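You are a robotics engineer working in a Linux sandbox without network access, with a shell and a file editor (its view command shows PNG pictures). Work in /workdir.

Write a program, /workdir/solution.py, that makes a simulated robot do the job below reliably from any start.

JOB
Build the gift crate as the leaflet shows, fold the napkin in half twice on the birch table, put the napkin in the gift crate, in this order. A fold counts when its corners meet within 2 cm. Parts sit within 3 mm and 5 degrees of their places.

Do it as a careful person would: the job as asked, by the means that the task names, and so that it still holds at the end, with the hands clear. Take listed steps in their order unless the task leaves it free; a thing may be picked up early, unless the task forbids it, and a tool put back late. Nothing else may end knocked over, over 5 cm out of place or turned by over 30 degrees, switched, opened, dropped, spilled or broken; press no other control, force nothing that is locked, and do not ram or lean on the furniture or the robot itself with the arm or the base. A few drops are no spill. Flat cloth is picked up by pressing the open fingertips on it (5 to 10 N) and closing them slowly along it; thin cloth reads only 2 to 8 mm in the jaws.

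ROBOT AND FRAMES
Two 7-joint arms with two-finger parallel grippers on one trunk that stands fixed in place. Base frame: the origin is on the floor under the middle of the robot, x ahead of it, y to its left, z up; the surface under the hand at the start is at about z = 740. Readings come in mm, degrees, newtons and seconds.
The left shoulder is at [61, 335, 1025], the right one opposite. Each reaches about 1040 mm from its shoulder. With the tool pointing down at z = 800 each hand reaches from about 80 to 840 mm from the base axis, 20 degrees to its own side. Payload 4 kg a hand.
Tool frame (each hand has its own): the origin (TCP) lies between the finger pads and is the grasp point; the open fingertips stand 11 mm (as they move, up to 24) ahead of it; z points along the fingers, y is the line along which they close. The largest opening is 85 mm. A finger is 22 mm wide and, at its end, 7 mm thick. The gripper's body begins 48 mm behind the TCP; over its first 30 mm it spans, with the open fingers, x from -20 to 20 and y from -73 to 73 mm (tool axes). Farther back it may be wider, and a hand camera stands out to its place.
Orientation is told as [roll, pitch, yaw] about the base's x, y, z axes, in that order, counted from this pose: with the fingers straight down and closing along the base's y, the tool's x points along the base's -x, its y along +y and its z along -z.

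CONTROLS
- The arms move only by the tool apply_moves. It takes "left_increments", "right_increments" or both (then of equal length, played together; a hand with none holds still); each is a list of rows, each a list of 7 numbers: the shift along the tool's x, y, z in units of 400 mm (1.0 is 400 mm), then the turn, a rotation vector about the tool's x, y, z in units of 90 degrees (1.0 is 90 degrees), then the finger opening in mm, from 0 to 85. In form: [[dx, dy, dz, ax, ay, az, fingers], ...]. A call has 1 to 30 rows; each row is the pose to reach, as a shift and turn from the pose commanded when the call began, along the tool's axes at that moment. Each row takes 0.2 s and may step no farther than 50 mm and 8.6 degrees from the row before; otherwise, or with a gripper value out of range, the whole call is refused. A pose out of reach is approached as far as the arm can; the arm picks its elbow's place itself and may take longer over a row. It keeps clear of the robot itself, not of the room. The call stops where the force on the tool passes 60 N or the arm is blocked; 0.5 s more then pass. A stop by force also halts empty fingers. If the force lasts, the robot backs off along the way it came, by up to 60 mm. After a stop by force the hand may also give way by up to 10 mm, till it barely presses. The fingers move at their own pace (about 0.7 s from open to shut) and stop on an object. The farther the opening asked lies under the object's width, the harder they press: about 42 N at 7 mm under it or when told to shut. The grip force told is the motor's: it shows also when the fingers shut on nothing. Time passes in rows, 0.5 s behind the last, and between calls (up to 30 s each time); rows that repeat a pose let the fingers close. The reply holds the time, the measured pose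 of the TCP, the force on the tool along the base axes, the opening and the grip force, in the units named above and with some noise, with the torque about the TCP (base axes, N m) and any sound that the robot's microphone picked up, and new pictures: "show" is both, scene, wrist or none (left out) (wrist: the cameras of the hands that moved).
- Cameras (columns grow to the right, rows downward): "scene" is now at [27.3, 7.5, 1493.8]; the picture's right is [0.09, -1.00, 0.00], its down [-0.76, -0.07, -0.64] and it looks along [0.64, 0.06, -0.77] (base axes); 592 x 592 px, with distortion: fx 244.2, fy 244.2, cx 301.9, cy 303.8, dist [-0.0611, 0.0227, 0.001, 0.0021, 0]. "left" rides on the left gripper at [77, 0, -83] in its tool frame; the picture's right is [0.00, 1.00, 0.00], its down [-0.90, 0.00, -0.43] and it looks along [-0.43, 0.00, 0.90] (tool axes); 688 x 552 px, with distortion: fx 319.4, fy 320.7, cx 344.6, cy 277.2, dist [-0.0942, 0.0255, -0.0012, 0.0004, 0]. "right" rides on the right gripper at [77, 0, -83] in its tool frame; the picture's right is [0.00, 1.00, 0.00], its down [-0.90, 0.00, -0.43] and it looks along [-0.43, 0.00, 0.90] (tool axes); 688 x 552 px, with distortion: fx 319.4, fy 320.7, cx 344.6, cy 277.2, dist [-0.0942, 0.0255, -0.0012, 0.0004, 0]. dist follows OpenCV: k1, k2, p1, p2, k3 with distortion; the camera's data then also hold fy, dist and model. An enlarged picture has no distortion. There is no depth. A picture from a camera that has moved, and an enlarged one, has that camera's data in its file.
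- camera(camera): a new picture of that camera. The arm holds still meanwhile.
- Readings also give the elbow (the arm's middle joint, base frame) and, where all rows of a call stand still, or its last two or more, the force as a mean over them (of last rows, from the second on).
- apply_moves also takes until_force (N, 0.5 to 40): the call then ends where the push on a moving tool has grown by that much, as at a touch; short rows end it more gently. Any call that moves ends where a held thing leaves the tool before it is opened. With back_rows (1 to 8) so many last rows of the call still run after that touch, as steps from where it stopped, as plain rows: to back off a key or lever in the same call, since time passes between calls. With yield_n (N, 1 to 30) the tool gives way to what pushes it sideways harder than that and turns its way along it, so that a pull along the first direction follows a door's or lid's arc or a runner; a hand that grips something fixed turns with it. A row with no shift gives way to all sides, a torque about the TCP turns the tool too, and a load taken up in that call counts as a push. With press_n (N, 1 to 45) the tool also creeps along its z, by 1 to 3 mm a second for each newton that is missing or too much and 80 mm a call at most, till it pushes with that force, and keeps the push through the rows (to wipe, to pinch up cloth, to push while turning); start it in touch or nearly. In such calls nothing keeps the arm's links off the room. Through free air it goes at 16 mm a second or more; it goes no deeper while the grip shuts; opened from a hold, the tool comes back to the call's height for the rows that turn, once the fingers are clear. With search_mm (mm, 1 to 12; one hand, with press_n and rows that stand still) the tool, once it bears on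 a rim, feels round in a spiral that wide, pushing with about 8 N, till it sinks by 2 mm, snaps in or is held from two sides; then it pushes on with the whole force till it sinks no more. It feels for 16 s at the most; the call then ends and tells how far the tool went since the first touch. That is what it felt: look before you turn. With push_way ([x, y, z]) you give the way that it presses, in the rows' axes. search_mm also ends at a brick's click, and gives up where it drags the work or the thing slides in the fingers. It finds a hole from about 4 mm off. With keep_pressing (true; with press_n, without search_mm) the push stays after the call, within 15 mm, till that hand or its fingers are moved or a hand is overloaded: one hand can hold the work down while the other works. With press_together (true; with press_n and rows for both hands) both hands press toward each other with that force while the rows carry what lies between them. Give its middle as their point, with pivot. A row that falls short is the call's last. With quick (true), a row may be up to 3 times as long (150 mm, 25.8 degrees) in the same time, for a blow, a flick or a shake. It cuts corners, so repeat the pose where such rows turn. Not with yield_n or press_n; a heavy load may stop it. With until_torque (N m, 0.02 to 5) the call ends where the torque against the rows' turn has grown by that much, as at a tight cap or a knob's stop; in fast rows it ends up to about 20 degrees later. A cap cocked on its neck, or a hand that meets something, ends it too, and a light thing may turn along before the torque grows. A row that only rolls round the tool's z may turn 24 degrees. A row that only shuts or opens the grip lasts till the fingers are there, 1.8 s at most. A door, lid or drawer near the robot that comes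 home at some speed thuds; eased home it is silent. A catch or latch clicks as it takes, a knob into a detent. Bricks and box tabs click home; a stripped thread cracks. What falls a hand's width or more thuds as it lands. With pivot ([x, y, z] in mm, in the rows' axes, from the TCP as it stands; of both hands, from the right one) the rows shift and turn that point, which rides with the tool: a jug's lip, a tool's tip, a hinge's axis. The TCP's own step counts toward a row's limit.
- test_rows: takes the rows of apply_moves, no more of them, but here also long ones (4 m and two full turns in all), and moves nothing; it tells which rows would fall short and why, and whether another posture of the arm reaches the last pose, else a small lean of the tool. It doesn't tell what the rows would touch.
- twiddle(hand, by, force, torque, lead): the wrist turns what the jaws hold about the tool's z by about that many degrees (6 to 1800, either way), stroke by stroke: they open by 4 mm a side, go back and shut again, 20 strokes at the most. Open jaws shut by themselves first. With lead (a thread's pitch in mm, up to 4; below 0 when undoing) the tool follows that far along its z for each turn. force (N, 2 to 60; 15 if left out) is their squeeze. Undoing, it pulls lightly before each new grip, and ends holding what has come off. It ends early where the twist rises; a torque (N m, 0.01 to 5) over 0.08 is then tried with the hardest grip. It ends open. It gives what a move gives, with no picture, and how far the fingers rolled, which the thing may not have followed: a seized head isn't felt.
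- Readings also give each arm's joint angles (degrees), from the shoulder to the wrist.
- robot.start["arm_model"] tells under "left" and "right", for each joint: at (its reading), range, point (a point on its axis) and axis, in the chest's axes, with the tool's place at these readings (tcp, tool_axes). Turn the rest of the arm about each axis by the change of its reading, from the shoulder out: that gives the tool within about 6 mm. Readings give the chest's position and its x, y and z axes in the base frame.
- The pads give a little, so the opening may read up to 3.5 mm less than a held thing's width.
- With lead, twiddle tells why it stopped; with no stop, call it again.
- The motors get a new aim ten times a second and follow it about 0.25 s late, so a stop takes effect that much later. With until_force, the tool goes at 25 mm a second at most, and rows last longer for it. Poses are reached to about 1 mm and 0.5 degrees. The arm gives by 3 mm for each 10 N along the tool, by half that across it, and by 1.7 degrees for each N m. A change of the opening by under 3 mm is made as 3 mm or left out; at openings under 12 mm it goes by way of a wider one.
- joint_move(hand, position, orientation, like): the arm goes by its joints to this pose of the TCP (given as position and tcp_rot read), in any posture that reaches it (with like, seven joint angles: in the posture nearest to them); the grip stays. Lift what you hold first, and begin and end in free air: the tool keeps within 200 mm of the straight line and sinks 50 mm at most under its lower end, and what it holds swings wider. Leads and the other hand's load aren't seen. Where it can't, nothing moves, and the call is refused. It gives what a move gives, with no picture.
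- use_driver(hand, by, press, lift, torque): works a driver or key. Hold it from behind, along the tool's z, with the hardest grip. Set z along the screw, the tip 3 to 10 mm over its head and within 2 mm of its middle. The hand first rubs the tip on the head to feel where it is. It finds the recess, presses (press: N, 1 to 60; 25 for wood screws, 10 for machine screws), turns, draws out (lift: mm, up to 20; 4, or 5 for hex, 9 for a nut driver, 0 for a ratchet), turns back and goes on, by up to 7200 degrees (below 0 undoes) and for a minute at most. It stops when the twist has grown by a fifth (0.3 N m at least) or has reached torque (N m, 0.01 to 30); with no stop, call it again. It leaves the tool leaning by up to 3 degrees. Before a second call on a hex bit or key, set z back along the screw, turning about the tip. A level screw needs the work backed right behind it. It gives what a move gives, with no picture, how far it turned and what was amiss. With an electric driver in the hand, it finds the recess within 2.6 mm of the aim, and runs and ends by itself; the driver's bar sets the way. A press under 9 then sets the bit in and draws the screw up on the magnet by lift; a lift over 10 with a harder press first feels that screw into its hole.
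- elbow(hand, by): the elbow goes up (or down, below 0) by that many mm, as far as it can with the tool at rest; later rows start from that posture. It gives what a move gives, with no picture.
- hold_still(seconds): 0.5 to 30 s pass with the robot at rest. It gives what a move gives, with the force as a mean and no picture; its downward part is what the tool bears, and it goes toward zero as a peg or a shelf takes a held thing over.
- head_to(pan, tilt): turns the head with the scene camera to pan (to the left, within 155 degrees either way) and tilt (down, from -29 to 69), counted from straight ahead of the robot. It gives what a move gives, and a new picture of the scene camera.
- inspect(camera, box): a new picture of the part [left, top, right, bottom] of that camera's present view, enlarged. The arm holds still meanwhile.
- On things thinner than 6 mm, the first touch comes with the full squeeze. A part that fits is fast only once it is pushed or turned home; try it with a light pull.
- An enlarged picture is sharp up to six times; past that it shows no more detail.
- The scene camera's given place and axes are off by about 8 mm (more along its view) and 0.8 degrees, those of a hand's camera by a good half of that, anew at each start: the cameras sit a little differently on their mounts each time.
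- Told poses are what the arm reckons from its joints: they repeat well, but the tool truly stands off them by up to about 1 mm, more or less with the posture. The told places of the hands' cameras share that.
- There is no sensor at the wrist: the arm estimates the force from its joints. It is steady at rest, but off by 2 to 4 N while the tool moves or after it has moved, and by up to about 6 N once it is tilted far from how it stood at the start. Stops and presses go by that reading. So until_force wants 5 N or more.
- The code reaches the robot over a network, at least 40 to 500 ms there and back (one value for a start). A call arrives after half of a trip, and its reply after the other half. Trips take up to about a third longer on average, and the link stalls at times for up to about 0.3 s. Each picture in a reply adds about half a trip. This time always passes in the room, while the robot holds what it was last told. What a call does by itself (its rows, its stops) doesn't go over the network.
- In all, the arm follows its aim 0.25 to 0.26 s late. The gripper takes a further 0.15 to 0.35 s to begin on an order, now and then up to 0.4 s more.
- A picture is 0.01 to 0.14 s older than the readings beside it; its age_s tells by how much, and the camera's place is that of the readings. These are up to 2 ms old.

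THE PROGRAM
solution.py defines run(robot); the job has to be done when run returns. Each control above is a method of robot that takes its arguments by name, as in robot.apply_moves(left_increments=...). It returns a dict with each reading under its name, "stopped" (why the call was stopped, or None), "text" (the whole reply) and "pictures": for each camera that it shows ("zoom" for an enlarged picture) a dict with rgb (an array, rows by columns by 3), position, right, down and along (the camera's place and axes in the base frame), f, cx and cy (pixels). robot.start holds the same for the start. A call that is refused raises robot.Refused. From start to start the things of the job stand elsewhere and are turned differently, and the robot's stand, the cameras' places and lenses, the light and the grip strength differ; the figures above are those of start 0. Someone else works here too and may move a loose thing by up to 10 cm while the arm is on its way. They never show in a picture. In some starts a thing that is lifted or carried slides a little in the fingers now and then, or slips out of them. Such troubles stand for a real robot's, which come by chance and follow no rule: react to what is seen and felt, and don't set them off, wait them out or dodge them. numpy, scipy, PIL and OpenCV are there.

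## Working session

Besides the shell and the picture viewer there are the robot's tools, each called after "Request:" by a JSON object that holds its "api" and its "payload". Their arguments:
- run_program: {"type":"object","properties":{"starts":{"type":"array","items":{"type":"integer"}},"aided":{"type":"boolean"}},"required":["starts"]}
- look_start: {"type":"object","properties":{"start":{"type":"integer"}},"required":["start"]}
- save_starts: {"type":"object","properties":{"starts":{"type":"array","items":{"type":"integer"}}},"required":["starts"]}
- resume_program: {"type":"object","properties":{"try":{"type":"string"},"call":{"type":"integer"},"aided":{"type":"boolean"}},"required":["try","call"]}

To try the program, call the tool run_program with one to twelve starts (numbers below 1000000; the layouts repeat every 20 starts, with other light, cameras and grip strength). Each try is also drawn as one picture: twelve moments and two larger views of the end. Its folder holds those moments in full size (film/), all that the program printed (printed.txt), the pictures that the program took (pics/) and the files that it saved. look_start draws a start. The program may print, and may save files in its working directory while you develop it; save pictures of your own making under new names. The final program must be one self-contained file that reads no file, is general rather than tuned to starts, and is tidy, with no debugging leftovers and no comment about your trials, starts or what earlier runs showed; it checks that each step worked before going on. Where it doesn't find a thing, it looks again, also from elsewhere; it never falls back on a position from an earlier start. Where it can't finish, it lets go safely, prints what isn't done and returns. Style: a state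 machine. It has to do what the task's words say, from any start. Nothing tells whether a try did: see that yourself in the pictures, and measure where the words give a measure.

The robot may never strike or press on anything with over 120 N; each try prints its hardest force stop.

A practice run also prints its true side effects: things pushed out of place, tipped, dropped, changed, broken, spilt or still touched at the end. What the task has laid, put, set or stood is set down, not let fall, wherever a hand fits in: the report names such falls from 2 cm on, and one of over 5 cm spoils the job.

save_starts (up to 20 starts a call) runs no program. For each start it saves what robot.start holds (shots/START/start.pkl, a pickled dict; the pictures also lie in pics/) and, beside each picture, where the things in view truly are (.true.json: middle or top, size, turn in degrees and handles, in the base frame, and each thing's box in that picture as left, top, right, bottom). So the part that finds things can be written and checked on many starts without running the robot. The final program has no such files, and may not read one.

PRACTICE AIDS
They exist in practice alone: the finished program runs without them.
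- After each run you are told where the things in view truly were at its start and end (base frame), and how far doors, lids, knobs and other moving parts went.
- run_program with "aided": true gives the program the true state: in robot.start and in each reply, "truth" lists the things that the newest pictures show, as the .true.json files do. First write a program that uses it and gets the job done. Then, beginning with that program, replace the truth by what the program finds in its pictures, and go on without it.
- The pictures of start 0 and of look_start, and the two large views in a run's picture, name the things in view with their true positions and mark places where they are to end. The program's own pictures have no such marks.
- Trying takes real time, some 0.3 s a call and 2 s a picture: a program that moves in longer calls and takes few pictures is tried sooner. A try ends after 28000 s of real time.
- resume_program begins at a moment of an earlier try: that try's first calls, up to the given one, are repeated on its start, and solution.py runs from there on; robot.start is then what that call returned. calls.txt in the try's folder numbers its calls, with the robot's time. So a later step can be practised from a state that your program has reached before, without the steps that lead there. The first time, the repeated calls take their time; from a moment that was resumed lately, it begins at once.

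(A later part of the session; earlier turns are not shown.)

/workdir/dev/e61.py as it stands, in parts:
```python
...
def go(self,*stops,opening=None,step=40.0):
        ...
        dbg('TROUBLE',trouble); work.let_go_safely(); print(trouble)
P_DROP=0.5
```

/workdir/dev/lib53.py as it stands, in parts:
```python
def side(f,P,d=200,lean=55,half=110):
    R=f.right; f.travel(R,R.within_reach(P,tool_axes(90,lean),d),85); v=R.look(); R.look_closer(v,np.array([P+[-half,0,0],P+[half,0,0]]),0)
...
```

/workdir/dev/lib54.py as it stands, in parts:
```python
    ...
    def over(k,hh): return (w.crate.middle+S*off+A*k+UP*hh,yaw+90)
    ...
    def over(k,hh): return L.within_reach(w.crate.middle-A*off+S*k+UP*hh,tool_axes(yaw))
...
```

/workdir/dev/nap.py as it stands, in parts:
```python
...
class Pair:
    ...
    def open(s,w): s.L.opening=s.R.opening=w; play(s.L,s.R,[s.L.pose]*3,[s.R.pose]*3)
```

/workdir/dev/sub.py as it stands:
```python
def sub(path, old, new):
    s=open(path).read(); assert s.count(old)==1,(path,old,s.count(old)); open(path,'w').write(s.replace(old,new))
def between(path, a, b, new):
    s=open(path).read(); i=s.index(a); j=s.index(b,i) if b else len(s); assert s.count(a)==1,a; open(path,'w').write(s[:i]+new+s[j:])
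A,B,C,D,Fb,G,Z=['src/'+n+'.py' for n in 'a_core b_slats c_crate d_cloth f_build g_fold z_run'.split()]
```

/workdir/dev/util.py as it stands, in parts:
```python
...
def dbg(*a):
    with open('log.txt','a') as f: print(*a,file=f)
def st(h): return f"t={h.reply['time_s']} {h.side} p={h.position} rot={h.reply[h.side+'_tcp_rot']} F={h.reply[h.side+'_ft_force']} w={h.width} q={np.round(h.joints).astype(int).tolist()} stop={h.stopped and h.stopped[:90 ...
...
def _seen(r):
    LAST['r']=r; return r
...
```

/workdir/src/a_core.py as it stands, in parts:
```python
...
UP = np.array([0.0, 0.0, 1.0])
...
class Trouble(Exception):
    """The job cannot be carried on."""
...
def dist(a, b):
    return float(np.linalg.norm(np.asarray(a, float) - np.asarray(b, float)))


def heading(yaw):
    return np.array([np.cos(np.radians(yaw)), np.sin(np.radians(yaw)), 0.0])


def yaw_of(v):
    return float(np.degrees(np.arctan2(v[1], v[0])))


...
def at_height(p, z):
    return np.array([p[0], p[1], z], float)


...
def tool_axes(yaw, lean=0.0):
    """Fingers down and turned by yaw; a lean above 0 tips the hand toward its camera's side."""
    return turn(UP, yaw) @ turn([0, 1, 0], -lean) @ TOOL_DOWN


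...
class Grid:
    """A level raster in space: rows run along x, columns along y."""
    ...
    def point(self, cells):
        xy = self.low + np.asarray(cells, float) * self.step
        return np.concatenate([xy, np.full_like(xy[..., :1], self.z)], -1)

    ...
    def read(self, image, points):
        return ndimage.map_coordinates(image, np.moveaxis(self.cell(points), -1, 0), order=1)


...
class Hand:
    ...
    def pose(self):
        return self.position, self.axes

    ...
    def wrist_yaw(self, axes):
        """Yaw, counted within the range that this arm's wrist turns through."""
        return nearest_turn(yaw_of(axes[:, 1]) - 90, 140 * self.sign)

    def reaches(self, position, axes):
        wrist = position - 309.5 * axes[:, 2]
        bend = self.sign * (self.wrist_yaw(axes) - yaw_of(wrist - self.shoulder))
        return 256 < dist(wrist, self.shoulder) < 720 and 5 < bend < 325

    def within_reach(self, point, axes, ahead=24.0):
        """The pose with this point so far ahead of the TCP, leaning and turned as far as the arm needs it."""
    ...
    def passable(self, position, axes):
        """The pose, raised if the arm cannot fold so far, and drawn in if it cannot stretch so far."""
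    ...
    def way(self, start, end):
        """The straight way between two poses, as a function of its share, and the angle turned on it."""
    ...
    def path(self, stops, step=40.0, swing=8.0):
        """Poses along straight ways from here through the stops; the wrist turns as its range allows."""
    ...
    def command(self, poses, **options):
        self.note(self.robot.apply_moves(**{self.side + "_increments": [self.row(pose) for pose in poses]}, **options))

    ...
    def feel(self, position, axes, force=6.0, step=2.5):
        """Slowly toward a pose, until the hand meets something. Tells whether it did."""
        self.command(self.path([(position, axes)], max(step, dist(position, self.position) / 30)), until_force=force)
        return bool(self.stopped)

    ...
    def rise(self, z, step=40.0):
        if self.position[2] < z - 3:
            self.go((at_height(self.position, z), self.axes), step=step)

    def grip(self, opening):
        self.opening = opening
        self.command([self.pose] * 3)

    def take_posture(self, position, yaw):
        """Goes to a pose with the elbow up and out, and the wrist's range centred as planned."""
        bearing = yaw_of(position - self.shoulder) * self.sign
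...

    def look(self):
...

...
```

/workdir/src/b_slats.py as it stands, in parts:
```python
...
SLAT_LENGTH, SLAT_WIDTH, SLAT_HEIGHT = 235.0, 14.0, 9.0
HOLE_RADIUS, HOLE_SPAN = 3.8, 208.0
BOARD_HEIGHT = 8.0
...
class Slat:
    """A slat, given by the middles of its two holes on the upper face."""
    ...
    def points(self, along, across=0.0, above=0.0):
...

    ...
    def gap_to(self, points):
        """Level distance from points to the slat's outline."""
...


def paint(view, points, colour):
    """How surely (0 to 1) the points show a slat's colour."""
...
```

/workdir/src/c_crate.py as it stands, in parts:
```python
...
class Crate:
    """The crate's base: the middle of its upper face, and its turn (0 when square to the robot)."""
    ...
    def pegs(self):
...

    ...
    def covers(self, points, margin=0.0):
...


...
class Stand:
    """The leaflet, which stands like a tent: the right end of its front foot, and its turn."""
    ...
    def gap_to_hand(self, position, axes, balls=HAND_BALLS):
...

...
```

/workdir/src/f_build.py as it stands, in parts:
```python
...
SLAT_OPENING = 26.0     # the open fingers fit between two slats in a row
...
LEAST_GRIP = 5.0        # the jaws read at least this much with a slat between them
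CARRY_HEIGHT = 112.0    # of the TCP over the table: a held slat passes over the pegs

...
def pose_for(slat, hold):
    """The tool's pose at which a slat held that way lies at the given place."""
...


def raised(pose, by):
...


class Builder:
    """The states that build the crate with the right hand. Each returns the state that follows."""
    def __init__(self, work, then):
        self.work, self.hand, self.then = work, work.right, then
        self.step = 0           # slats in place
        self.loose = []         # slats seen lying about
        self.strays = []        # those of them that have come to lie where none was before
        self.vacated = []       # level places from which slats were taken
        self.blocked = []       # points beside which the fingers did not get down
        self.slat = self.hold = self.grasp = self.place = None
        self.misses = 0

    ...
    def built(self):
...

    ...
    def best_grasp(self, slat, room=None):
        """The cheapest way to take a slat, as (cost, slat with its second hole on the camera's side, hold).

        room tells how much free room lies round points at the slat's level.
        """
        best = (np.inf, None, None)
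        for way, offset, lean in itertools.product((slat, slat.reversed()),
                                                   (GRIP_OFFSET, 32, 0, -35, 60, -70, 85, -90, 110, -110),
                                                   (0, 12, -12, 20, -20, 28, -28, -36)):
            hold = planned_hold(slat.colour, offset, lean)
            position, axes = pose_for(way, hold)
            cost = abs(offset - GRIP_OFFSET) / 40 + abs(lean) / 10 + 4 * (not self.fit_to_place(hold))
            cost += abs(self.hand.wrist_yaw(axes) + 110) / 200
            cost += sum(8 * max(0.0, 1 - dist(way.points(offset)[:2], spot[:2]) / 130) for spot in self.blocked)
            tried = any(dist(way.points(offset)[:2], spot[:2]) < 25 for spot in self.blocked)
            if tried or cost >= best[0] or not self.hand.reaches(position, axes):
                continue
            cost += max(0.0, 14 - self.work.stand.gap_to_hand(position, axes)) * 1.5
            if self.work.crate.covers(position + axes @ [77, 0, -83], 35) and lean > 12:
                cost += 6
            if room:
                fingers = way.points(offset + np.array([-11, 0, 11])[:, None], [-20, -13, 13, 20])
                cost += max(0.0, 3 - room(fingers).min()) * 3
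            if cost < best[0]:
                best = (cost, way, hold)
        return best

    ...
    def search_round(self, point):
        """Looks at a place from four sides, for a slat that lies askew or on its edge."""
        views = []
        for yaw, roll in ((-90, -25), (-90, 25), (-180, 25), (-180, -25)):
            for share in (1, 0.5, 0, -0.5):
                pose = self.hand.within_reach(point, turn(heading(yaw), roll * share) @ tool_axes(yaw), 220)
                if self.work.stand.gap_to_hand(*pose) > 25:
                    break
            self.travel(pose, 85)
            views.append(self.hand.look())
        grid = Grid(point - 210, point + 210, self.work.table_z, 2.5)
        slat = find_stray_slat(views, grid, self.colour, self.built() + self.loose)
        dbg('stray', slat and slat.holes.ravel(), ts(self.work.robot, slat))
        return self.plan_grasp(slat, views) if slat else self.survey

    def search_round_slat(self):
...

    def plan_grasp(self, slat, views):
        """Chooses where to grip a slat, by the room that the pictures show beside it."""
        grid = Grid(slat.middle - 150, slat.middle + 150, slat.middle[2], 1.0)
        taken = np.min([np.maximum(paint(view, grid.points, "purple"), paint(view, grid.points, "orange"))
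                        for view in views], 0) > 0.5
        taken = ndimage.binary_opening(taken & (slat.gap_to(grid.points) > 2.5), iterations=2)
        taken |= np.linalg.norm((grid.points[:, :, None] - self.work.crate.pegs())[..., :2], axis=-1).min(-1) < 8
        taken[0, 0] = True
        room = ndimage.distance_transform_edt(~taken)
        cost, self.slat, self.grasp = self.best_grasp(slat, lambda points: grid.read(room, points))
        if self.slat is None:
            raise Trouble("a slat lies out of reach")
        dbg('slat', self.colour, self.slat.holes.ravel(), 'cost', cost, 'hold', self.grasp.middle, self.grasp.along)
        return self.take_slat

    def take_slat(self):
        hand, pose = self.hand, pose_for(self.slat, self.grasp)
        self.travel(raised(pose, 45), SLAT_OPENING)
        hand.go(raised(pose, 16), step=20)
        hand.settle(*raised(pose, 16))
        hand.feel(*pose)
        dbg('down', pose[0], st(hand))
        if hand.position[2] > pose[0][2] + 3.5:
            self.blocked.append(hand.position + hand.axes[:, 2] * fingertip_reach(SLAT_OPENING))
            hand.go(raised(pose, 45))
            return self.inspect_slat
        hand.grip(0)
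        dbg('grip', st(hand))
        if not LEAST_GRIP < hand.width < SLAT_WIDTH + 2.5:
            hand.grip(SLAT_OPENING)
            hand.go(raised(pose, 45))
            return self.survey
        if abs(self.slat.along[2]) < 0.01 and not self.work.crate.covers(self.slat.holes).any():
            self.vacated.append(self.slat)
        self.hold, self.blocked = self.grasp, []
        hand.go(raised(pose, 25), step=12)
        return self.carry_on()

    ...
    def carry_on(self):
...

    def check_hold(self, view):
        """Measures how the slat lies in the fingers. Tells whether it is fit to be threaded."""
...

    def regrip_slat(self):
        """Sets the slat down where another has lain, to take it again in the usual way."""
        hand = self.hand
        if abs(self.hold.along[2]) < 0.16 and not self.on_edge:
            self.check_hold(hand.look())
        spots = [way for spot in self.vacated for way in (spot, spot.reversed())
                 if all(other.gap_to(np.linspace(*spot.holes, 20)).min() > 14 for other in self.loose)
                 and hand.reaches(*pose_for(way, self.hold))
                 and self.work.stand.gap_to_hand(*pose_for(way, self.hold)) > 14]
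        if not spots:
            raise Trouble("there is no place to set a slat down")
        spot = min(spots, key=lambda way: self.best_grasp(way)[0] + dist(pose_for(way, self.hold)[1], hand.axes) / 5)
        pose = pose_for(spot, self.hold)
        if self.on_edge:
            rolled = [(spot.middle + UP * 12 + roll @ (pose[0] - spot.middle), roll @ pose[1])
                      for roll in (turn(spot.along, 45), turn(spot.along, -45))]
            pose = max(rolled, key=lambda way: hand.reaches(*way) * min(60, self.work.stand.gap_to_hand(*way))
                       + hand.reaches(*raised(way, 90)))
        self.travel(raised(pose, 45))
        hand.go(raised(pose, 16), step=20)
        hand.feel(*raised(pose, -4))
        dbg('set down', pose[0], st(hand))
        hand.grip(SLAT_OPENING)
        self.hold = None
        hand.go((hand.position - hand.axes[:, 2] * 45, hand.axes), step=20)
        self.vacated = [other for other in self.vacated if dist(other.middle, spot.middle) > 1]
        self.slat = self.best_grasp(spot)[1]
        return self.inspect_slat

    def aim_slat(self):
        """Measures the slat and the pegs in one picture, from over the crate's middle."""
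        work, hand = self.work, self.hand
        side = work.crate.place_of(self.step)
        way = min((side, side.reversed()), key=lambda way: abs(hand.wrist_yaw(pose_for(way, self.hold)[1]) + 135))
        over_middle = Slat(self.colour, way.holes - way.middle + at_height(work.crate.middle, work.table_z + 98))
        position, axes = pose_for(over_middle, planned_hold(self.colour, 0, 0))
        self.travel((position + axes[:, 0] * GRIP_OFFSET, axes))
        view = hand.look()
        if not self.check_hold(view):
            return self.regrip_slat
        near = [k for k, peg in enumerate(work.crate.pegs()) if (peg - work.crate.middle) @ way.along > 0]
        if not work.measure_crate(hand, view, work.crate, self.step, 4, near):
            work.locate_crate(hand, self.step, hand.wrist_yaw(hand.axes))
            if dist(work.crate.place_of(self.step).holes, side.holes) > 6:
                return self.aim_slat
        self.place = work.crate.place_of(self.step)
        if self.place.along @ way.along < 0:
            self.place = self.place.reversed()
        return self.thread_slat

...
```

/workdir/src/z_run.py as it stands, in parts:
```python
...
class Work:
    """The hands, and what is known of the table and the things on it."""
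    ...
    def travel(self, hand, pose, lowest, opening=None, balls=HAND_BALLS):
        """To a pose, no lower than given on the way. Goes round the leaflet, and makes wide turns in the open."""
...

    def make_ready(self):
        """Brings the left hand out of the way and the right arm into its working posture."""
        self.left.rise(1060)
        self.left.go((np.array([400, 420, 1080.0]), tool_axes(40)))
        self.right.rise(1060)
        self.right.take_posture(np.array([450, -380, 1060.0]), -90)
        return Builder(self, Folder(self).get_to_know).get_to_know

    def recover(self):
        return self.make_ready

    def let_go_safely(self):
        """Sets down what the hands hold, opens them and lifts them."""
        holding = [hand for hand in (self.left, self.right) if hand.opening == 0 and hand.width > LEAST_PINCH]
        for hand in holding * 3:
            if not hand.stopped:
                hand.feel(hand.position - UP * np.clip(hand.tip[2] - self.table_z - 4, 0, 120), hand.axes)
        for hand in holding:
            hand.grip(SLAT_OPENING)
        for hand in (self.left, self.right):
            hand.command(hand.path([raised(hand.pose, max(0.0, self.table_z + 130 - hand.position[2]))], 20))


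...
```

```bash
cd /workdir && python3 - <<'F'
exec(open('dev/sub.py').read())
sub(Fb,"        self.vacated = []       # level places from which slats were taken\n","")
sub(Fb,"self.slat = self.hold = self.grasp = self.place = None","self.slat = self.hold = self.grasp = self.opening = self.place = None")
sub(Fb,'''        if abs(self.slat.along[2]) < 0.01 and not self.work.crate.covers(self.slat.holes).any():
            self.vacated.append(self.slat)
''','')
sub(Fb,'''        room tells how much free room lies round points at the slat's level.
''','''        room tells how far the nearest other thing lies from the fingers' middle, for a slat and a place along it.
''')
sub(Fb,'''                fingers = way.points(offset + np.array([-11, 0, 11])[:, None], [-20, -13, 13, 20])
                cost += max(0.0, 3 - room(fingers).min()) * 3
''','''                cost += np.interp(room(way, offset), [0, 18, 23], [30, 2, 0])
''')
between(Fb,'    def plan_grasp','    def take_slat','''    def plan_grasp(self, slat, views):
        """Chooses where to grip a slat, and how wide to open, by the room beside it."""
        crate = self.work.crate
        grid = Grid(slat.middle - 150, slat.middle + 150, slat.middle[2], 1.0)
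        taken = np.min([np.maximum(paint(view, grid.points, "purple"), paint(view, grid.points, "orange"))
                        for view in views], 0) > 0.5
        taken &= slat.middle[2] < self.work.table_z + BOARD_HEIGHT + SLAT_HEIGHT * 1.5
        taken = ndimage.binary_opening(taken & (slat.gap_to(grid.points) > 2.5) & ~crate.covers(grid.points, 10),
                                       iterations=2)
        for wall in self.built():
            taken |= (wall.gap_to(grid.points) == 0) & (wall.middle[2] > slat.middle[2] - SLAT_HEIGHT / 2)
        for peg in crate.pegs():
            taken |= np.linalg.norm((grid.points - peg)[..., :2], axis=-1) < 8
        taken[0, 0] = True
        gaps = ndimage.distance_transform_edt(~taken)

        def room(way, offset):
            return grid.read(gaps, way.points(offset + np.array([-4.0, 4.0]))).min()

        cost, self.slat, self.grasp = self.best_grasp(slat, room)
        if self.slat is None:
            raise Trouble("a slat lies out of reach")
        self.opening = float(np.clip(2 * room(self.slat, -self.grasp.middle @ self.grasp.along) - 19, 19, SLAT_OPENING))
        dbg('slat', self.colour, self.slat.holes.ravel(), 'cost', cost, 'hold', self.grasp.middle, self.grasp.along, self.opening)
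        return self.take_slat

''')
sub(Fb,"self.travel(raised(pose, 45), SLAT_OPENING)","self.travel(raised(pose, 45), self.opening)")
sub(Fb,'''            hand.grip(SLAT_OPENING)
            hand.go(raised(pose, 45))
            return self.survey''','''            hand.grip(self.opening)
            hand.go(raised(pose, 45))
            return self.check_slat''')
sub(Fb,'''        return self.plan_grasp(slat, views) if slat else self.survey
''','''        if slat and dist(slat.middle[:2], point[:2]) > 130:
            self.slat = slat
            return self.inspect_slat
        return self.plan_grasp(slat, views) if slat else self.survey
''')
between(Fb,'    def regrip_slat','    def aim_slat','''    def regrip_slat(self):
        """Sets the slat down left of the crate, to take it again in the usual way. One on its edge is tipped over."""
        work, hand, on_edge = self.work, self.hand, self.on_edge
        if abs(self.hold.along[2]) < 0.16 and not on_edge:
            self.check_hold(hand.look())
        middle = np.array([work.stand.corner[0] - 215, work.crate.middle[1] + 225, work.table_z + SLAT_HEIGHT])
        ways = [Slat(self.colour, middle + np.outer([-1, 1], heading(yaw)) * HOLE_SPAN / 2) for yaw in (0, 180)]
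        ways = [way for way in ways if hand.reaches(*pose_for(way, self.hold))
                and work.stand.gap_to_hand(*pose_for(way, self.hold)) > 14]
        if not ways:
            raise Trouble("there is no place to set a slat down")
        self.slat = min(ways, key=lambda way: abs(hand.wrist_yaw(pose_for(way, self.hold)[1]) - hand.wrist_yaw(hand.axes)))
        position, axes = pose = pose_for(self.slat, self.hold)
        self.travel(raised(pose, 55))
        hand.go(raised(pose, 30), step=20)
        hand.feel(*raised(pose, -4))
        dbg('set down', pose[0], st(hand))
        hand.grip(SLAT_OPENING)
        self.hold = None
        if on_edge:
            hand.go(*((position + [0, aside, SLAT_HEIGHT], axes) for aside in (0, 20)), step=4)
        hand.go(raised(hand.pose, 45), step=20)
        return self.inspect_slat

''')
between(Fb,'    def recover(self):',None,'''    def recover(self):
        """After a stopped move: carries on with the slat if it is still held, else looks where it has gone."""
        self.work.reset_arm(self.hand)
        if self.hold and self.hand.width > LEAST_GRIP:
            return self.carry_on()
        self.hold = None
        return self.check_slat if self.work.crate else self.get_to_know
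''')
sub(Z,'''    def make_ready(self):''','''    def reset_arm(self, hand):
        """Lifts a hand clear of everything, and brings its arm into the working posture on its own side."""
        height = self.table_z + 320
        for z in np.arange(hand.position[2], height, 60.0) + 60:
            hand.command(hand.path([hand.passable(at_height(hand.position, min(z, height)), hand.axes)], 20)[:30])
        hand.take_posture(np.array([440, 380 * hand.sign, height]), 90 * hand.sign)

    def make_ready(self):''')
sub(Z,'''        self.right.rise(1060)
        self.right.take_posture(np.array([450, -380, 1060.0]), -90)
''','''        self.reset_arm(self.right)
''')
F
sed -i 's/^P_DROP=0.5/P_DROP=0.45/' dev/e61.py
cat > dev/bs <<'F'
cd /workdir; for d in runs/$1_*; do echo -n "=== ${d#runs/}"; grep -E "^(INJECT|stray [\[N]|TROUBLE|DONE|not meas|- (survey|regrip)|==|INTERRUPTED [^d]|down.*stop=st)" $d/log.txt | sed -E 's/ of 10 slats are in place.*//; s/^stray \[.*\] ERR/S/; s/^not meas.*/NM/; s/^down.*/BLOCKED/; s/ t=.*//; s/INTERRUPTED/INT/; s/^== /=/; s/  +/ /g' | cut -c1-90 | tr '\n' ';' | sed 's/INJECT/\n  I/g'; echo; done
F
bash dev/mk e61
```

```text
(no output)
```

Request:
{"api": "run_program", "payload": {"starts": [260,245,246,247,248,249], "aided": true}}

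```text
start 260: the program ran to its end; ended at 479 s after 317 calls; force stops 0; side effects: none; picture: runs/124_start260/film.png
truly, at the start (base frame, mm): gift crate middle [453.0, -53.0, 770.0], turned -102.0 degrees; purple slat middle [298.0, -368.0, 752.0], turned -90.0 degrees; purple slat middle [334.0, -370.0, 752.0], turned -90.0 degrees; orange slat middle [511.0, -368.0, 752.0], turned -90.0 degrees; orange slat middle [547.0, -370.0, 752.0], turned -90.0 degrees; purple slat middle [369.0, -372.0, 752.0], turned -90.0 degrees; purple slat middle [405.0, -368.0, 752.0], turned -90.0 degrees; orange slat middle [582.0, -372.0, 752.0], turned -90.0 degrees; orange slat middle [780.0, -375.0, 744.0], turned -71.0 degrees; purple slat middle [440.0, -370.0, 752.0], turned -90.0 degrees; purple slat middle [476.0, -372.0, 752.0], turned -90.0 degrees; napkin middle [671.0, 378.0, 759.0], its own corners [[613.0, 483.0, 745.0], [576.0, 305.0, 756.0], [726.0, 270.0, 745.0], [768.0, 446.0, 745.0]], 30% lying open; birch table top [548.0, 50.0, 740.0], turned -90.0 degrees; gift crate top [453.0, -53.0, 751.0], turned -102.0 degrees; slat board middle [458.0, -370.0, 744.0], turned -90.0 degrees; crate leaflet middle [725.0, 6.0, 873.0], turned -91.0 degrees
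truly, at the end (base frame, mm): gift crate middle [454.0, -53.0, 770.0], turned -102.0 degrees; purple slat middle [298.0, -368.0, 752.0], turned -90.0 degrees; purple slat middle [334.0, -370.0, 752.0], turned -90.0 degrees; orange slat middle [414.0, 182.0, 747.0], turned -178.0 degrees; orange slat middle [547.0, -370.0, 752.0], turned -90.0 degrees; purple slat middle [369.0, -372.0, 752.0], turned -90.0 degrees; purple slat middle [405.0, -368.0, 752.0], turned -90.0 degrees; orange slat middle [582.0, -372.0, 752.0], turned -90.0 degrees; orange slat middle [780.0, -375.0, 744.0], turned -71.0 degrees; purple slat middle [352.0, -32.0, 755.0], turned -102.0 degrees; purple slat middle [556.0, -75.0, 755.0], turned -102.0 degrees; napkin middle [671.0, 378.0, 759.0], its own corners [[613.0, 483.0, 745.0], [576.0, 305.0, 756.0], [726.0, 270.0, 745.0], [768.0, 446.0, 745.0]], 30% lying open; birch table top [548.0, 50.0, 740.0], turned -90.0 degrees; gift crate top [454.0, -53.0, 751.0], turned -102.0 degrees; napkin tray middle [672.0, 377.0, 748.0], turned -101.0 degrees; crate leaflet middle [725.0, 6.0, 873.0], turned -91.0 degrees
inspect_slat keeps failing

start 245: the program ran to its end; ended at 712 s after 509 calls; force stops 0; side effects: none; picture: runs/124_start245/film.png
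truly, at the start (base frame, mm): gift crate middle [404.0, -109.0, 770.0], turned -85.0 degrees; purple slat middle [240.0, -425.0, 752.0], turned -89.0 degrees; purple slat middle [276.0, -426.0, 752.0], turned -89.0 degrees; orange slat middle [453.0, -419.0, 752.0], turned -89.0 degrees; orange slat middle [514.0, -470.0, 752.0], turned -94.0 degrees; purple slat middle [312.0, -427.0, 752.0], turned -89.0 degrees; purple slat middle [347.0, -422.0, 752.0], turned -89.0 degrees; orange slat middle [696.0, -446.0, 744.0], turned -106.0 degrees; orange slat middle [560.0, -417.0, 752.0], turned -89.0 degrees; purple slat middle [382.0, -423.0, 752.0], turned -89.0 degrees; purple slat middle [418.0, -424.0, 752.0], turned -89.0 degrees; napkin middle [629.0, 319.0, 759.0], its own corners [[518.0, 365.0, 745.0], [600.0, 203.0, 756.0], [740.0, 269.0, 745.0], [662.0, 433.0, 745.0]], 30% lying open; birch table top [498.0, 0.0, 740.0], turned -90.0 degrees; gift crate top [404.0, -109.0, 751.0], turned -85.0 degrees; crate leaflet middle [654.0, -57.0, 873.0], turned -88.0 degrees; slat board middle [400.0, -423.0, 744.0], turned -89.0 degrees
truly, at the end (base frame, mm): gift crate middle [404.0, -109.0, 770.0], turned -85.0 degrees; purple slat middle [301.0, -118.0, 791.0], turned 95.0 degrees; purple slat middle [508.0, -99.0, 791.0], turned 95.0 degrees; orange slat middle [395.0, -5.0, 764.0], turned -175.0 degrees; orange slat middle [413.0, -212.0, 764.0], turned -175.0 degrees; purple slat middle [508.0, -99.0, 773.0], turned -85.0 degrees; purple slat middle [300.0, -118.0, 773.0], turned -85.0 degrees; orange slat middle [414.0, -212.0, 782.0], turned -175.0 degrees; orange slat middle [394.0, -5.0, 782.0], turned -175.0 degrees; purple slat middle [508.0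, -99.0, 755.0], turned -85.0 degrees; purple slat middle [301.0, -118.0, 755.0], turned -85.0 degrees; napkin middle [629.0, 319.0, 759.0], its own corners [[518.0, 365.0, 745.0], [600.0, 203.0, 756.0], [740.0, 269.0, 745.0], [662.0, 433.0, 745.0]], 30% lying open; birch table top [498.0, 0.0, 740.0], turned -90.0 degrees; gift crate top [404.0, -109.0, 751.0], turned -85.0 degrees; crate leaflet middle [654.0, -57.0, 873.0], turned -88.0 degrees; slat board middle [400.0, -423.0, 744.0], turned -89.0 degrees

start 246: the program ran to its end; ended at 704 s after 465 calls; force stops 0; side effects: none; picture: runs/124_start246/film.png
truly, at the start (base frame, mm): gift crate middle [388.0, -170.0, 770.0], turned -110.0 degrees; purple slat middle [224.0, -502.0, 744.0], turned 88.0 degrees; purple slat middle [284.0, -470.0, 752.0], turned -90.0 degrees; orange slat middle [461.0, -468.0, 752.0], turned -90.0 degrees; orange slat middle [497.0, -470.0, 752.0], turned -90.0 degrees; purple slat middle [319.0, -472.0, 752.0], turned -90.0 degrees; purple slat middle [355.0, -468.0, 752.0], turned -90.0 degrees; orange slat middle [532.0, -472.0, 752.0], turned -90.0 degrees; orange slat middle [700.0, -472.0, 744.0], turned 117.0 degrees; purple slat middle [390.0, -470.0, 752.0], turned -90.0 degrees; purple slat middle [426.0, -472.0, 752.0], turned -90.0 degrees; napkin middle [656.0, 244.0, 759.0], its own corners [[577.0, 334.0, 745.0], [578.0, 152.0, 756.0], [732.0, 149.0, 745.0], [737.0, 330.0, 745.0]], 30% lying open; birch table top [498.0, -50.0, 740.0], turned -90.0 degrees; gift crate top [388.0, -170.0, 751.0], turned -110.0 degrees; slat board middle [408.0, -470.0, 744.0], turned -90.0 degrees; crate leaflet middle [677.0, -93.0, 873.0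], turned -89.0 degrees
truly, at the end (base frame, mm): gift crate middle [388.0, -170.0, 770.0], turned -110.0 degrees; purple slat middle [289.0, -135.0, 791.0], turned -110.0 degrees; purple slat middle [485.0, -205.0, 791.0], turned -110.0 degrees; orange slat middle [423.0, -73.0, 764.0], turned 160.0 degrees; orange slat middle [353.0, -268.0, 764.0], turned 160.0 degrees; purple slat middle [486.0, -205.0, 773.0], turned -110.0 degrees; purple slat middle [290.0, -135.0, 773.0], turned -109.0 degrees; orange slat middle [423.0, -72.0, 782.0], turned 160.0 degrees; orange slat middle [353.0, -268.0, 782.0], turned -20.0 degrees; purple slat middle [290.0, -135.0, 755.0], turned -110.0 degrees; purple slat middle [486.0, -206.0, 755.0], turned -110.0 degrees; napkin middle [656.0, 244.0, 759.0], its own corners [[577.0, 334.0, 745.0], [578.0, 152.0, 756.0], [732.0, 149.0, 745.0], [737.0, 330.0, 745.0]], 30% lying open; birch table top [498.0, -50.0, 740.0], turned -90.0 degrees; gift crate top [388.0, -170.0, 751.0], turned -110.0 degrees; crate leaflet middle [677.0, -93.0, 873.0], turned -89.0 degrees; slat board middle [408.0, -470.0, 744.0], turned -90.0 degrees

start 247: the program ran to its end; ended at 636 s after 456 calls; force stops 0; side effects: none; picture: runs/124_start247/film.png
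truly, at the start (base frame, mm): gift crate middle [413.0, -169.0, 770.0], turned -100.0 degrees; purple slat middle [248.0, -468.0, 752.0], turned -90.0 degrees; purple slat middle [284.0, -470.0, 752.0], turned -90.0 degrees; orange slat middle [461.0, -468.0, 752.0], turned -90.0 degrees; orange slat middle [497.0, -470.0, 752.0], turned -90.0 degrees; purple slat middle [324.0, -441.0, 752.0], turned 91.0 degrees; purple slat middle [355.0, -468.0, 752.0], turned -90.0 degrees; orange slat middle [698.0, -494.0, 744.0], turned 104.0 degrees; orange slat middle [541.0, -529.0, 752.0], turned 93.0 degrees; purple slat middle [390.0, -470.0, 752.0], turned -90.0 degrees; purple slat middle [426.0, -472.0, 752.0], turned -90.0 degrees; napkin middle [675.0, 279.0, 759.0], its own corners [[599.0, 372.0, 745.0], [594.0, 191.0, 756.0], [748.0, 182.0, 745.0], [759.0, 363.0, 745.0]], 30% lying open; birch table top [498.0, -50.0, 740.0], turned -90.0 degrees; gift crate top [413.0, -169.0, 751.0], turned -100.0 degrees; slat board middle [408.0, -470.0, 744.0], turned -90.0 degrees; crate leaflet middle [667.0, -96.0, 873.0], turned -91.0 degrees
truly, at the end (base frame, mm): gift crate middle [413.0, -170.0, 770.0], turned -100.0 degrees; purple slat middle [309.0, -152.0, 791.0], turned 80.0 degrees; purple slat middle [515.0, -188.0, 791.0], turned -100.0 degrees; orange slat middle [430.0, -67.0, 764.0], turned 170.0 degrees; orange slat middle [394.0, -272.0, 764.0], turned 170.0 degrees; purple slat middle [310.0, -152.0, 773.0], turned 80.0 degrees; purple slat middle [515.0, -187.0, 773.0], turned -100.0 degrees; orange slat middle [394.0, -272.0, 782.0], turned -10.0 degrees; orange slat middle [430.0, -67.0, 782.0], turned -10.0 degrees; purple slat middle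 [515.0, -187.0, 755.0], turned -100.0 degrees; purple slat middle [310.0, -152.0, 755.0], turned -100.0 degrees; napkin middle [675.0, 279.0, 759.0], its own corners [[599.0, 372.0, 745.0], [594.0, 191.0, 756.0], [748.0, 182.0, 745.0], [759.0, 363.0, 745.0]], 30% lying open; birch table top [498.0, -50.0, 740.0], turned -90.0 degrees; gift crate top [413.0, -170.0, 751.0], turned -100.0 degrees; crate leaflet middle [667.0, -96.0, 873.0], turned -91.0 degrees; slat board middle [408.0, -470.0, 744.0], turned -90.0 degrees

start 248: the program ran to its end; ended at 779 s after 521 calls; force stops 0; side effects: none; picture: runs/124_start248/film.png
truly, at the start (base frame, mm): gift crate middle [404.0, -46.0, 770.0], turned -92.0 degrees; purple slat middle [237.0, -272.0, 752.0], turned 94.0 degrees; purple slat middle [284.0, -320.0, 752.0], turned -90.0 degrees; orange slat middle [461.0, -318.0, 752.0], turned -90.0 degrees; orange slat middle [497.0, -320.0, 752.0], turned -90.0 degrees; purple slat middle [319.0, -322.0, 752.0], turned -90.0 degrees; purple slat middle [355.0, -318.0, 752.0], turned -90.0 degrees; orange slat middle [532.0, -322.0, 752.0], turned -90.0 degrees; orange slat middle [707.0, -320.0, 744.0], turned -62.0 degrees; purple slat middle [390.0, -320.0, 752.0], turned -90.0 degrees; purple slat middle [426.0, -322.0, 752.0], turned -90.0 degrees; napkin middle [657.0, 411.0, 759.0], its own corners [[565.0, 490.0, 745.0], [593.0, 310.0, 756.0], [746.0, 329.0, 745.0], [724.0, 509.0, 745.0]], 30% lying open; birch table top [498.0, 100.0, 740.0], turned -90.0 degrees; gift crate top [404.0, -46.0, 751.0], turned -92.0 degrees; slat board middle [408.0, -320.0, 744.0], turned -90.0 degrees; crate leaflet middle [666.0, 60.0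, 873.0], turned -91.0 degrees
truly, at the end (base frame, mm): gift crate middle [404.0, -46.0, 770.0], turned -93.0 degrees; purple slat middle [300.0, -41.0, 791.0], turned -93.0 degrees; purple slat middle [508.0, -51.0, 791.0], turned -92.0 degrees; orange slat middle [409.0, 58.0, 764.0], turned 177.0 degrees; orange slat middle [399.0, -151.0, 764.0], turned 177.0 degrees; purple slat middle [508.0, -51.0, 773.0], turned -93.0 degrees; purple slat middle [301.0, -42.0, 773.0], turned -92.0 degrees; orange slat middle [409.0, 58.0, 782.0], turned 177.0 degrees; orange slat middle [400.0, -150.0, 782.0], turned 178.0 degrees; purple slat middle [508.0, -51.0, 755.0], turned -93.0 degrees; purple slat middle [300.0, -41.0, 755.0], turned -93.0 degrees; napkin middle [657.0, 411.0, 759.0], its own corners [[565.0, 490.0, 745.0], [593.0, 310.0, 756.0], [746.0, 329.0, 745.0], [724.0, 509.0, 745.0]], 30% lying open; birch table top [498.0, 100.0, 740.0], turned -90.0 degrees; gift crate top [404.0, -46.0, 751.0], turned -93.0 degrees; crate leaflet middle [666.0, 60.0, 873.0], turned -91.0 degrees; slat board middle [408.0, -320.0, 744.0], turned -90.0 degrees

start 249: the program ran to its end; ended at 631 s after 433 calls; force stops 0; side effects: none; picture: runs/124_start249/film.png
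truly, at the start (base frame, mm): gift crate middle [464.0, -178.0, 770.0], turned -96.0 degrees; purple slat middle [292.0, -474.0, 752.0], turned -88.0 degrees; purple slat middle [327.0, -475.0, 752.0], turned -88.0 degrees; orange slat middle [505.0, -467.0, 752.0], turned -88.0 degrees; orange slat middle [540.0, -468.0, 752.0], turned -88.0 degrees; purple slat middle [363.0, -476.0, 752.0], turned -88.0 degrees; purple slat middle [398.0, -470.0, 752.0], turned -88.0 degrees; orange slat middle [576.0, -469.0, 752.0], turned -88.0 degrees; orange slat middle [743.0, -466.0, 744.0], turned -65.0 degrees; purple slat middle [434.0, -471.0, 752.0], turned -88.0 degrees; purple slat middle [469.0, -472.0, 752.0], turned -88.0 degrees; napkin middle [674.0, 353.0, 759.0], its own corners [[627.0, 463.0, 745.0], [572.0, 290.0, 756.0], [717.0, 239.0, 745.0], [778.0, 410.0, 745.0]], 30% lying open; birch table top [548.0, -50.0, 740.0], turned -90.0 degrees; gift crate top [464.0, -178.0, 751.0], turned -96.0 degrees; slat board middle [451.0, -471.0, 744.0], turned -88.0 degrees; crate leaflet middle [718.0, -94.0, 873.0], turned -90.0 degrees
truly, at the end (base frame, mm): gift crate middle [463.0, -179.0, 770.0], turned -95.0 degrees; purple slat middle [360.0, -170.0, 791.0], turned -95.0 degrees; purple slat middle [567.0, -188.0, 791.0], turned -95.0 degrees; orange slat middle [472.0, -76.0, 764.0], turned 174.0 degrees; orange slat middle [454.0, -282.0, 764.0], turned 175.0 degrees; purple slat middle [360.0, -170.0, 773.0], turned -95.0 degrees; purple slat middle [567.0, -188.0, 773.0], turned -95.0 degrees; orange slat middle [473.0, -75.0, 782.0], turned 175.0 degrees; orange slat middle [454.0, -282.0, 782.0], turned 175.0 degrees; purple slat middle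 [360.0, -170.0, 755.0], turned -95.0 degrees; purple slat middle [567.0, -188.0, 755.0], turned -95.0 degrees; napkin middle [674.0, 353.0, 759.0], its own corners [[627.0, 463.0, 745.0], [572.0, 290.0, 756.0], [717.0, 239.0, 745.0], [778.0, 410.0, 745.0]], 30% lying open; birch table top [548.0, -50.0, 740.0], turned -90.0 degrees; gift crate top [463.0, -179.0, 751.0], turned -95.0 degrees; crate leaflet middle [718.0, -94.0, 873.0], turned -90.0 degrees; slat board middle [451.0, -471.0, 744.0], turned -88.0 degrees
```

```bash
cd /workdir; bash dev/bs 124
```

```text
=== 124_start245
  I 0 aim_slat [ 396. -169. 853.];S [-0.9 2.9 -3.6] dyaw -0.8 tilt 2/1 z[748.0, 761.0];=1;
  I 1 thread_slat [320. -98. 853.];S [-0.1 1.8 0. ] dyaw 0.6 tilt 1/0 z[751.0, 760.0];=2;
  I 2 thread_slat [415. -24. 855.];S [-0.5 0.5 -1.5] dyaw -0.2 tilt -0/0 z[760.0, 769.0];=3;
  I 3 thread_slat [ 432. -211. 853.];S [-2.8 1. -1.4] dyaw -0.2 tilt 0/0 z[760.0, 769.0];=4;=5;
  I 5 aim_slat [ 387. -169. 854.];S [ 0.4 3.6 -4.5] dyaw -0.9 tilt 9/7 z[748.0, 785.0];=6;
  I 6 aim_slat [ 472. -213. 853.];S [ 0.5 0.4 -2.9] dyaw 0.0 tilt 1/0 z[748.0, 757.0];=7;=8;- regrip_slat;=9;stray None ;- survey;=10;DONE 6;
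=== 124_start246=1;=2;
  I 2 aim_slat [ 424. -274. 855.];S [0.1 0.7 0. ] dyaw 0.2 tilt -5/174 z[742.0, 768.0];=3;=4;
  I 4 aim_slat [ 346. -339. 853.];stray None ;- survey;=5;
  I 5 thread_slat [ 296. -117. 854.];S [-0.5 1.5 -0.2] dyaw -0.4 tilt 6/6 z[751.0, 783.0];=6;
  I 6 aim_slat [ 504. -394. 852.];stray None ;- survey;=7;=8;=9;BLOCKED;BLOCKED;- regrip_slat;=10;DONE 4;
=== 124_start247
  I 0 thread_slat [ 475. -163. 854.];S [-1.5 1.5 3.9] dyaw -0.3 tilt -0/0 z[751.0, 760.0];=1;
  I 1 thread_slat [ 333. -138. 855.];S [-2. 1.9 0.6] dyaw 0.2 tilt 1/0 z[751.0, 760.0];=2;=3;=4;=5;=6;
  I 6 thread_slat [448. -70. 855.];S [ 2.3 0.6 -1.9] dyaw 0.4 tilt -0/0 z[778.0, 787.0];=7;
  I 7 aim_slat [ 430. -214. 855.];S [-2.9 -1.8 -2.3] dyaw -0.5 tilt 5/9 z[759.0, 791.0];=8;=9;- regrip_slat;
  I 9 thread_slat [ 312. -136. 855.];S [-1. 1.1 1.4] dyaw -0.5 tilt -1/0 z[787.0, 796.0];=10;DONE 5;
=== 124_start248=1;
  I 1 aim_slat [405. -27. 854.];S [0.5 1.9 1.1] dyaw 0.3 tilt 0/0 z[751.0, 760.0];=2;=3;
  I 3 thread_slat [ 418. -151. 833.];S [ 1.4 -0.6 -0.8] dyaw 0.5 tilt -0/0 z[760.0, 769.0];=4;
  I 4 aim_slat [394. -62. 855.];S [1.3 1.6 1. ] dyaw 0.1 tilt -8/8 z[751.0, 792.0];=5;
  I 5 aim_slat [ 369. -221. 851.];stray None ;- survey;=6;=7;
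  I 7 thread_slat [ 418. -151. 855.];S [ 1.9 -0.4 -1.6] dyaw -0.2 tilt -0/0 z[778.0, 787.0];=8;- regrip_slat;=9;- regrip_slat;
  I 9 aim_slat [399. 11. 854.];S [-1.2 0.9 -1.1] dyaw -0.5 tilt 13/15 z[751.0, 815.0];- regrip_slat;=10;DONE 6;
=== 124_start249=1;=2;=3;=4;=5;
  I 5 thread_slat [ 362. -153. 832.];S [-0.4 -0.6 2.3] dyaw -0.2 tilt -0/0 z[769.0, 778.0];=6;INT stopped in row 6 (right hand): the held thing left the tool; the commanded pose is now;stray None ;- survey;=7;
  I 7 thread_slat [ 471. -284. 854.];S [-0.7 0.2 -1.4] dyaw -0.3 tilt -0/0 z[778.0, 787.0];=8;
  I 8 aim_slat [ 359. -391. 851.];stray None ;- survey;=9;
  I 9 thread_slat [ 361. -152. 833.];S [-0.5 -0.4 1.9] dyaw -0.2 tilt -0/0 z[787.0, 796.0];=10;DONE 4;
=== 124_start260=1;INT stopped in row 8 (right hand): the held thing left the tool; the commanded pose is now;S [ 1.2 0.6 -0.4] dyaw -0.1 tilt 1/1 z[748.0, 761.0];=2;
  I 2 aim_slat [ 490. -192. 852.];S [4.8 2.5 2.5] dyaw 1.1 tilt 1/90 z[748.0, 762.0];NM;S [ 0.3 -0.2 -1.3] dyaw 0.1 tilt -0/90 z[748.0, 762.0];- regrip_slat;NM;S [-0.5 0.5 -2.2] dyaw -0.5 tilt -0/90 z[740.0, 754.0];- regrip_slat;NM;S [-0.7 0.3 0.7] dyaw -0.1 tilt -0/90 z[740.0, 754.0];- regrip_slat;NM;S [ 0.7 0.3 -1.4] dyaw -0.7 tilt -1/90 z[740.0, 754.0];- regrip_slat;NM;S [ 0.6 1.6 -1.8] dyaw -0.0 tilt -0/90 z[740.0, 754.0];- regrip_slat;NM;S [-0.6 0.6 0.2] dyaw -0.6 tilt -0/90 z[740.0, 754.0];- regrip_slat;NM;S [ 0.3 0.3 -1.3] dyaw -0.9 tilt -1/90 z[740.0, 754.0];- regrip_slat;TROUBLE inspect_slat keeps failing;
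```

```bash
cd /workdir && cut -c1-190 runs/124_start245/log.txt | sed -n '/^== 9/,$p' | head -12; cut -c1-190 runs/124_start246/log.txt | sed -n '/^== 9/,$p' | head -22; grep -n -m2 "set down" runs/124_start260/log.txt | cut -c1-150; awk '$2>235 && $2<262' runs/124_start260/calls.txt
```

```text
== 9 of 10 slats are in place 623.6
- choose_slat
- inspect_slat
slat purple [ 236.54 -320.77  757.04  241.47 -528.7   758.24] cost 5.993213231156874 hold [-18.69   0.    23.04] [ 0.98  0.   -0.21] 26.0
- take_slat
down [ 239.55 -447.69  776.43] t=642.4 right p=[ 239.6 -448.1  776.1] rot=[0.0, -11.8, 91.3] F=[-1.2, 0.6, -0.9] w=25.9 q=[-30, 30, 20, 142, -46, 25, 4] stop=None
grip t=644.1 right p=[ 239.6 -448.1  776.2] rot=[-0.1, -11.8, 91.8] F=[-1.3, 0.9, -1.0] w=0.0 q=[-30, 30, 20, 142, -45, 25, 4] stop=None
- check_slat
crate [ 402.86 -108.42  750.34] 5.23 [0.51 0.47 0.04 0.35]
does not sit
- search_crate
stray fill 0.2811550151975684
== 9 of 10 slats are in place 590.4
- choose_slat
- inspect_slat
slat purple [ 227.61 -397.5   749.17  219.22 -605.33  748.8 ] cost 1.1615588479843448 hold [-32.    0.   16.9] [1. 0. 0.] 26.0
- take_slat
down [ 222.12 -533.42  765.83] t=607.1 right p=[ 222.1 -533.6  771.7] rot=[-0.2, 0.0, 87.8] F=[2.1, -0.1, 2.2] w=26.0 q=[-50, 29, 3, 141, -9, 10, -31] stop=stopped in row 7 (right hand): the
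- inspect_slat
slat purple [ 219.18 -605.22  748.38  227.72 -397.39  749.23] cost 8.543651477094059 hold [-78.6    0.    -8.18] [0.94 0.   0.34] 26.0
- take_slat
down [ 226.59 -424.8   768.31] t=628.0 right p=[ 227.3 -424.6  773.9] rot=[0.3, 20.1, -92.5] F=[1.2, -1.8, 2.0] w=25.7 q=[-87, 46, -50, 141, 42, 27, 89] stop=stopped in row 6 (right hand): t
- inspect_slat
slat purple [ 227.56 -396.93  747.88  219.04 -604.76  748.97] cost 10.35958544598363 hold [-110.     0.    16.9] [1. 0. 0.] 26.0
- take_slat
down [ 218.8  -610.66  765.9 ] t=650.2 right p=[ 219.5 -611.1  766. ] rot=[0.1, 0.4, 87.5] F=[0.6, 1.8, 2.0] w=26.0 q=[-63, 34, -3, 130, 8, 17, -40] stop=None
grip t=652.1 right p=[ 219.5 -611.2  766.1] rot=[0.1, 0.4, 87.5] F=[1.2, 2.3, 2.4] w=13.9 q=[-63, 33, -3, 130, 8, 17, -40] stop=None
- regrip_slat
held [-110.     0.    16.9] [100.   0.   0.] False
set down [477.5   55.43 765.89] t=668.0 right p=[477.8  55.4 766. ] rot=[-0.3, 0.5, -179.9] F=[0.2, 0.8, 5.3] w=13.9 q=[25, 57, -34, 79, 35, 54, -67] stop=None
- inspect_slat
slat purple [262.96  55.59 749.02 470.96  56.25 748.73] cost 0.34909605628508644 hold [-18.    0.   16.9] [1. 0. 0.] 26.0
- take_slat
down [384.98  55.98 765.75] t=684.1 right p=[385.2  55.1 765.4] rot=[-0.1, -0.4, 179.8] F=[1.6, 0.6, 0.8] w=25.7 q=[30, 52, -33, 93, 35, 46, -78] stop=None
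88:set down [432.  171.7 764.9] t=234.0 right p=[431.8 171.7 766.9] rot=[-0.1, -0.1, 179.8] F=[0.4, -0.3, -0.3] w=8.8 q=[51, 59, -5, 64, 5, 58, -56] s
102:set down [432.  171.7 764.9] t=274.3 right p=[431.8 172.  765.4] rot=[0.1, -0.5, 180.0] F=[0.3, 1.6, 1.7] w=8.8 q=[49, 60, -10, 63, 10, 59, -59] s
152 236.0 s apply_moves
153 238.0 s apply_moves
154 239.2 s apply_moves
155 241.1 s apply_moves
156 241.2 s camera
157 242.5 s apply_moves
158 242.6 s camera
159 246.1 s apply_moves
160 247.0 s apply_moves
161 247.1 s camera
162 249.5 s apply_moves
163 249.6 s camera
164 253.1 s apply_moves
165 253.2 s camera
166 255.2 s apply_moves
167 255.3 s camera
168 259.2 s apply_moves
169 260.2 s apply_moves
170 261.0 s apply_moves
171 261.8 s apply_moves
```

```bash
cd /workdir && python3 - <<'F'
exec(open('dev/sub.py').read())
sub(Fb,'''            hand.go(*((position + [0, aside, SLAT_HEIGHT], axes) for aside in (0, 20)), step=4)
''','''            hand.go(*((position + [0, aside, up], axes) for aside, up in TIP), step=2)
''')
sub(Fb,"CARRY_HEIGHT = 112.0 ","TIP = ((0, 6), (7, 6), (19, 13))\nCARRY_HEIGHT = 112.0 ")
sub(Fb,'''        if self.slat is None:
            raise Trouble("a slat lies out of reach")
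        self.opening''','''        if self.slat is None:
            raise Trouble("a slat lies out of reach")
        if cost > 20 or len(self.blocked) >= 3:
            return self.draw_slat_out
        self.opening''')
sub(Fb,'''    def take_slat(self):''','''    def draw_slat_out(self):
        """With the shut fingertips on a slat that is hemmed in, slides it away from the crate till its end is free."""
        hand, slat = self.hand, self.best_grasp(self.slat)[1] or self.slat
        shift = slat.along * np.sign(slat.along @ (slat.middle - self.work.crate.middle)) * 45
        axes = tool_axes(yaw_of(slat.along) + 180)
        start = hand.within_reach(slat.middle, axes)
        self.travel(raised(start, 15), 0)
        hand.feel(*raised(start, -6), 5)
        hand.command(hand.path([(hand.position + shift, hand.axes)], 5), press_n=4)
        hand.go(raised(hand.pose, 45), step=20)
        self.slat, self.blocked = Slat(slat.colour, slat.holes + shift), []
        return self.inspect_slat

    def take_slat(self):''')
F
cat > dev/e62.py <<'F'
def run(robot):
    w=Work(robot); S=SAVED[0]; w.crate=Crate(*S['crate']); w.stand=Stand(*S['stand']); w.right.mount=np.array(S['mountR']); w.right.cast=np.array(S['castR']); w.table_z=739.5
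    b=Builder(w,None); b.step=2; h=b.hand
    def now():
        t=min([t for t in _seen(robot.camera(camera='right'))['truth'] if t['name']=='orange slat'],key=lambda t:dist(t['centre'][:2],[414,182])); return t
    for k,globals()['TIP'] in enumerate(TIPS):
        t=now(); b.slat=Slat('orange',np.array(t['centre'])+UP*4.5+np.outer([-1,1],heading(t['yaw']))*104)
        b.plan_grasp(b.slat,[h.look()]); s=b.take_slat(); s=s(); t=now(); dbg('RESULT',TIP,t['centre'],t['tilt'],t['yaw'])
        if abs(t['tilt']-90)>30: break
    b.slat=Slat('orange',np.array(t['centre'])+UP*4.5+np.outer([-1,1],heading(t['yaw']))*104)
    b.draw_slat_out(); t=now(); dbg('RESULT draw',t['centre'],t['tilt'],t['yaw'])
F
bash dev/rs e62 124_start260 "TIPS=[((0,6),(7,6),(19,13)),((0,4),(7,4),(21,14)),((0,3),(8,3),(20,16)),((0,9),(7,9),(25,16))]"
```

```text
Traceback (most recent call last):
  File "<stdin>", line 8, in <module>
ValueError: could not convert string to float: 'ERR'
```

Request:
{"api": "resume_program", "payload": {"try": "124_start260", "call": 155, "aided": true}}

```text
start 260: the program crashed; ended at 241 s after 0 calls; force stops 0; side effects: none; picture: runs/125_start260/film.png
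truly, at the start (base frame, mm): gift crate middle [453.0, -53.0, 770.0], turned -102.0 degrees; purple slat middle [298.0, -368.0, 752.0], turned -90.0 degrees; purple slat middle [334.0, -370.0, 752.0], turned -90.0 degrees; orange slat middle [511.0, -368.0, 752.0], turned -90.0 degrees; orange slat middle [547.0, -370.0, 752.0], turned -90.0 degrees; purple slat middle [369.0, -372.0, 752.0], turned -90.0 degrees; purple slat middle [405.0, -368.0, 752.0], turned -90.0 degrees; orange slat middle [582.0, -372.0, 752.0], turned -90.0 degrees; orange slat middle [780.0, -375.0, 744.0], turned -71.0 degrees; purple slat middle [440.0, -370.0, 752.0], turned -90.0 degrees; purple slat middle [476.0, -372.0, 752.0], turned -90.0 degrees; napkin middle [671.0, 378.0, 759.0], its own corners [[613.0, 483.0, 745.0], [576.0, 305.0, 756.0], [726.0, 270.0, 745.0], [768.0, 446.0, 745.0]], 30% lying open; birch table top [548.0, 50.0, 740.0], turned -90.0 degrees; gift crate top [453.0, -53.0, 751.0], turned -102.0 degrees; slat board middle [458.0, -370.0, 744.0], turned -90.0 degrees; crate leaflet middle [725.0, 6.0, 873.0], turned -91.0 degrees
truly, at the end (base frame, mm): gift crate middle [454.0, -53.0, 770.0], turned -102.0 degrees; purple slat middle [298.0, -368.0, 752.0], turned -90.0 degrees; purple slat middle [334.0, -370.0, 752.0], turned -90.0 degrees; orange slat middle [414.0, 182.0, 747.0], turned -178.0 degrees; orange slat middle [547.0, -370.0, 752.0], turned -90.0 degrees; purple slat middle [369.0, -372.0, 752.0], turned -90.0 degrees; purple slat middle [405.0, -368.0, 752.0], turned -90.0 degrees; orange slat middle [582.0, -372.0, 752.0], turned -90.0 degrees; orange slat middle [780.0, -375.0, 744.0], turned -71.0 degrees; purple slat middle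 [352.0, -32.0, 755.0], turned -102.0 degrees; purple slat middle [556.0, -75.0, 755.0], turned -102.0 degrees; napkin middle [671.0, 378.0, 759.0], its own corners [[613.0, 483.0, 745.0], [576.0, 305.0, 756.0], [726.0, 270.0, 745.0], [768.0, 446.0, 745.0]], 30% lying open; birch table top [548.0, 50.0, 740.0], turned -90.0 degrees; gift crate top [454.0, -53.0, 751.0], turned -102.0 degrees; crate leaflet middle [725.0, 6.0, 873.0], turned -91.0 degrees; napkin tray middle [672.0, 377.0, 748.0], turned -101.0 degrees
Traceback (most recent call last):
  File "solution.py", line 2183, in run
    w=Work(robot); S=SAVED[0]; w.crate=Crate(*S['crate']); w.stand=Stand(*S['stand']); w.right.mount=np.array(S['mountR']); w.right.cast=np.array(S['castR']); w.table_z=739.5
                     ^^^^^
NameError: name 'SAVED' is not defined
```

```bash
cd /workdir; cut -c1-170 runs/125_*/log.txt
```

```text
cut: 'runs/125_*/log.txt': No such file or directory
```

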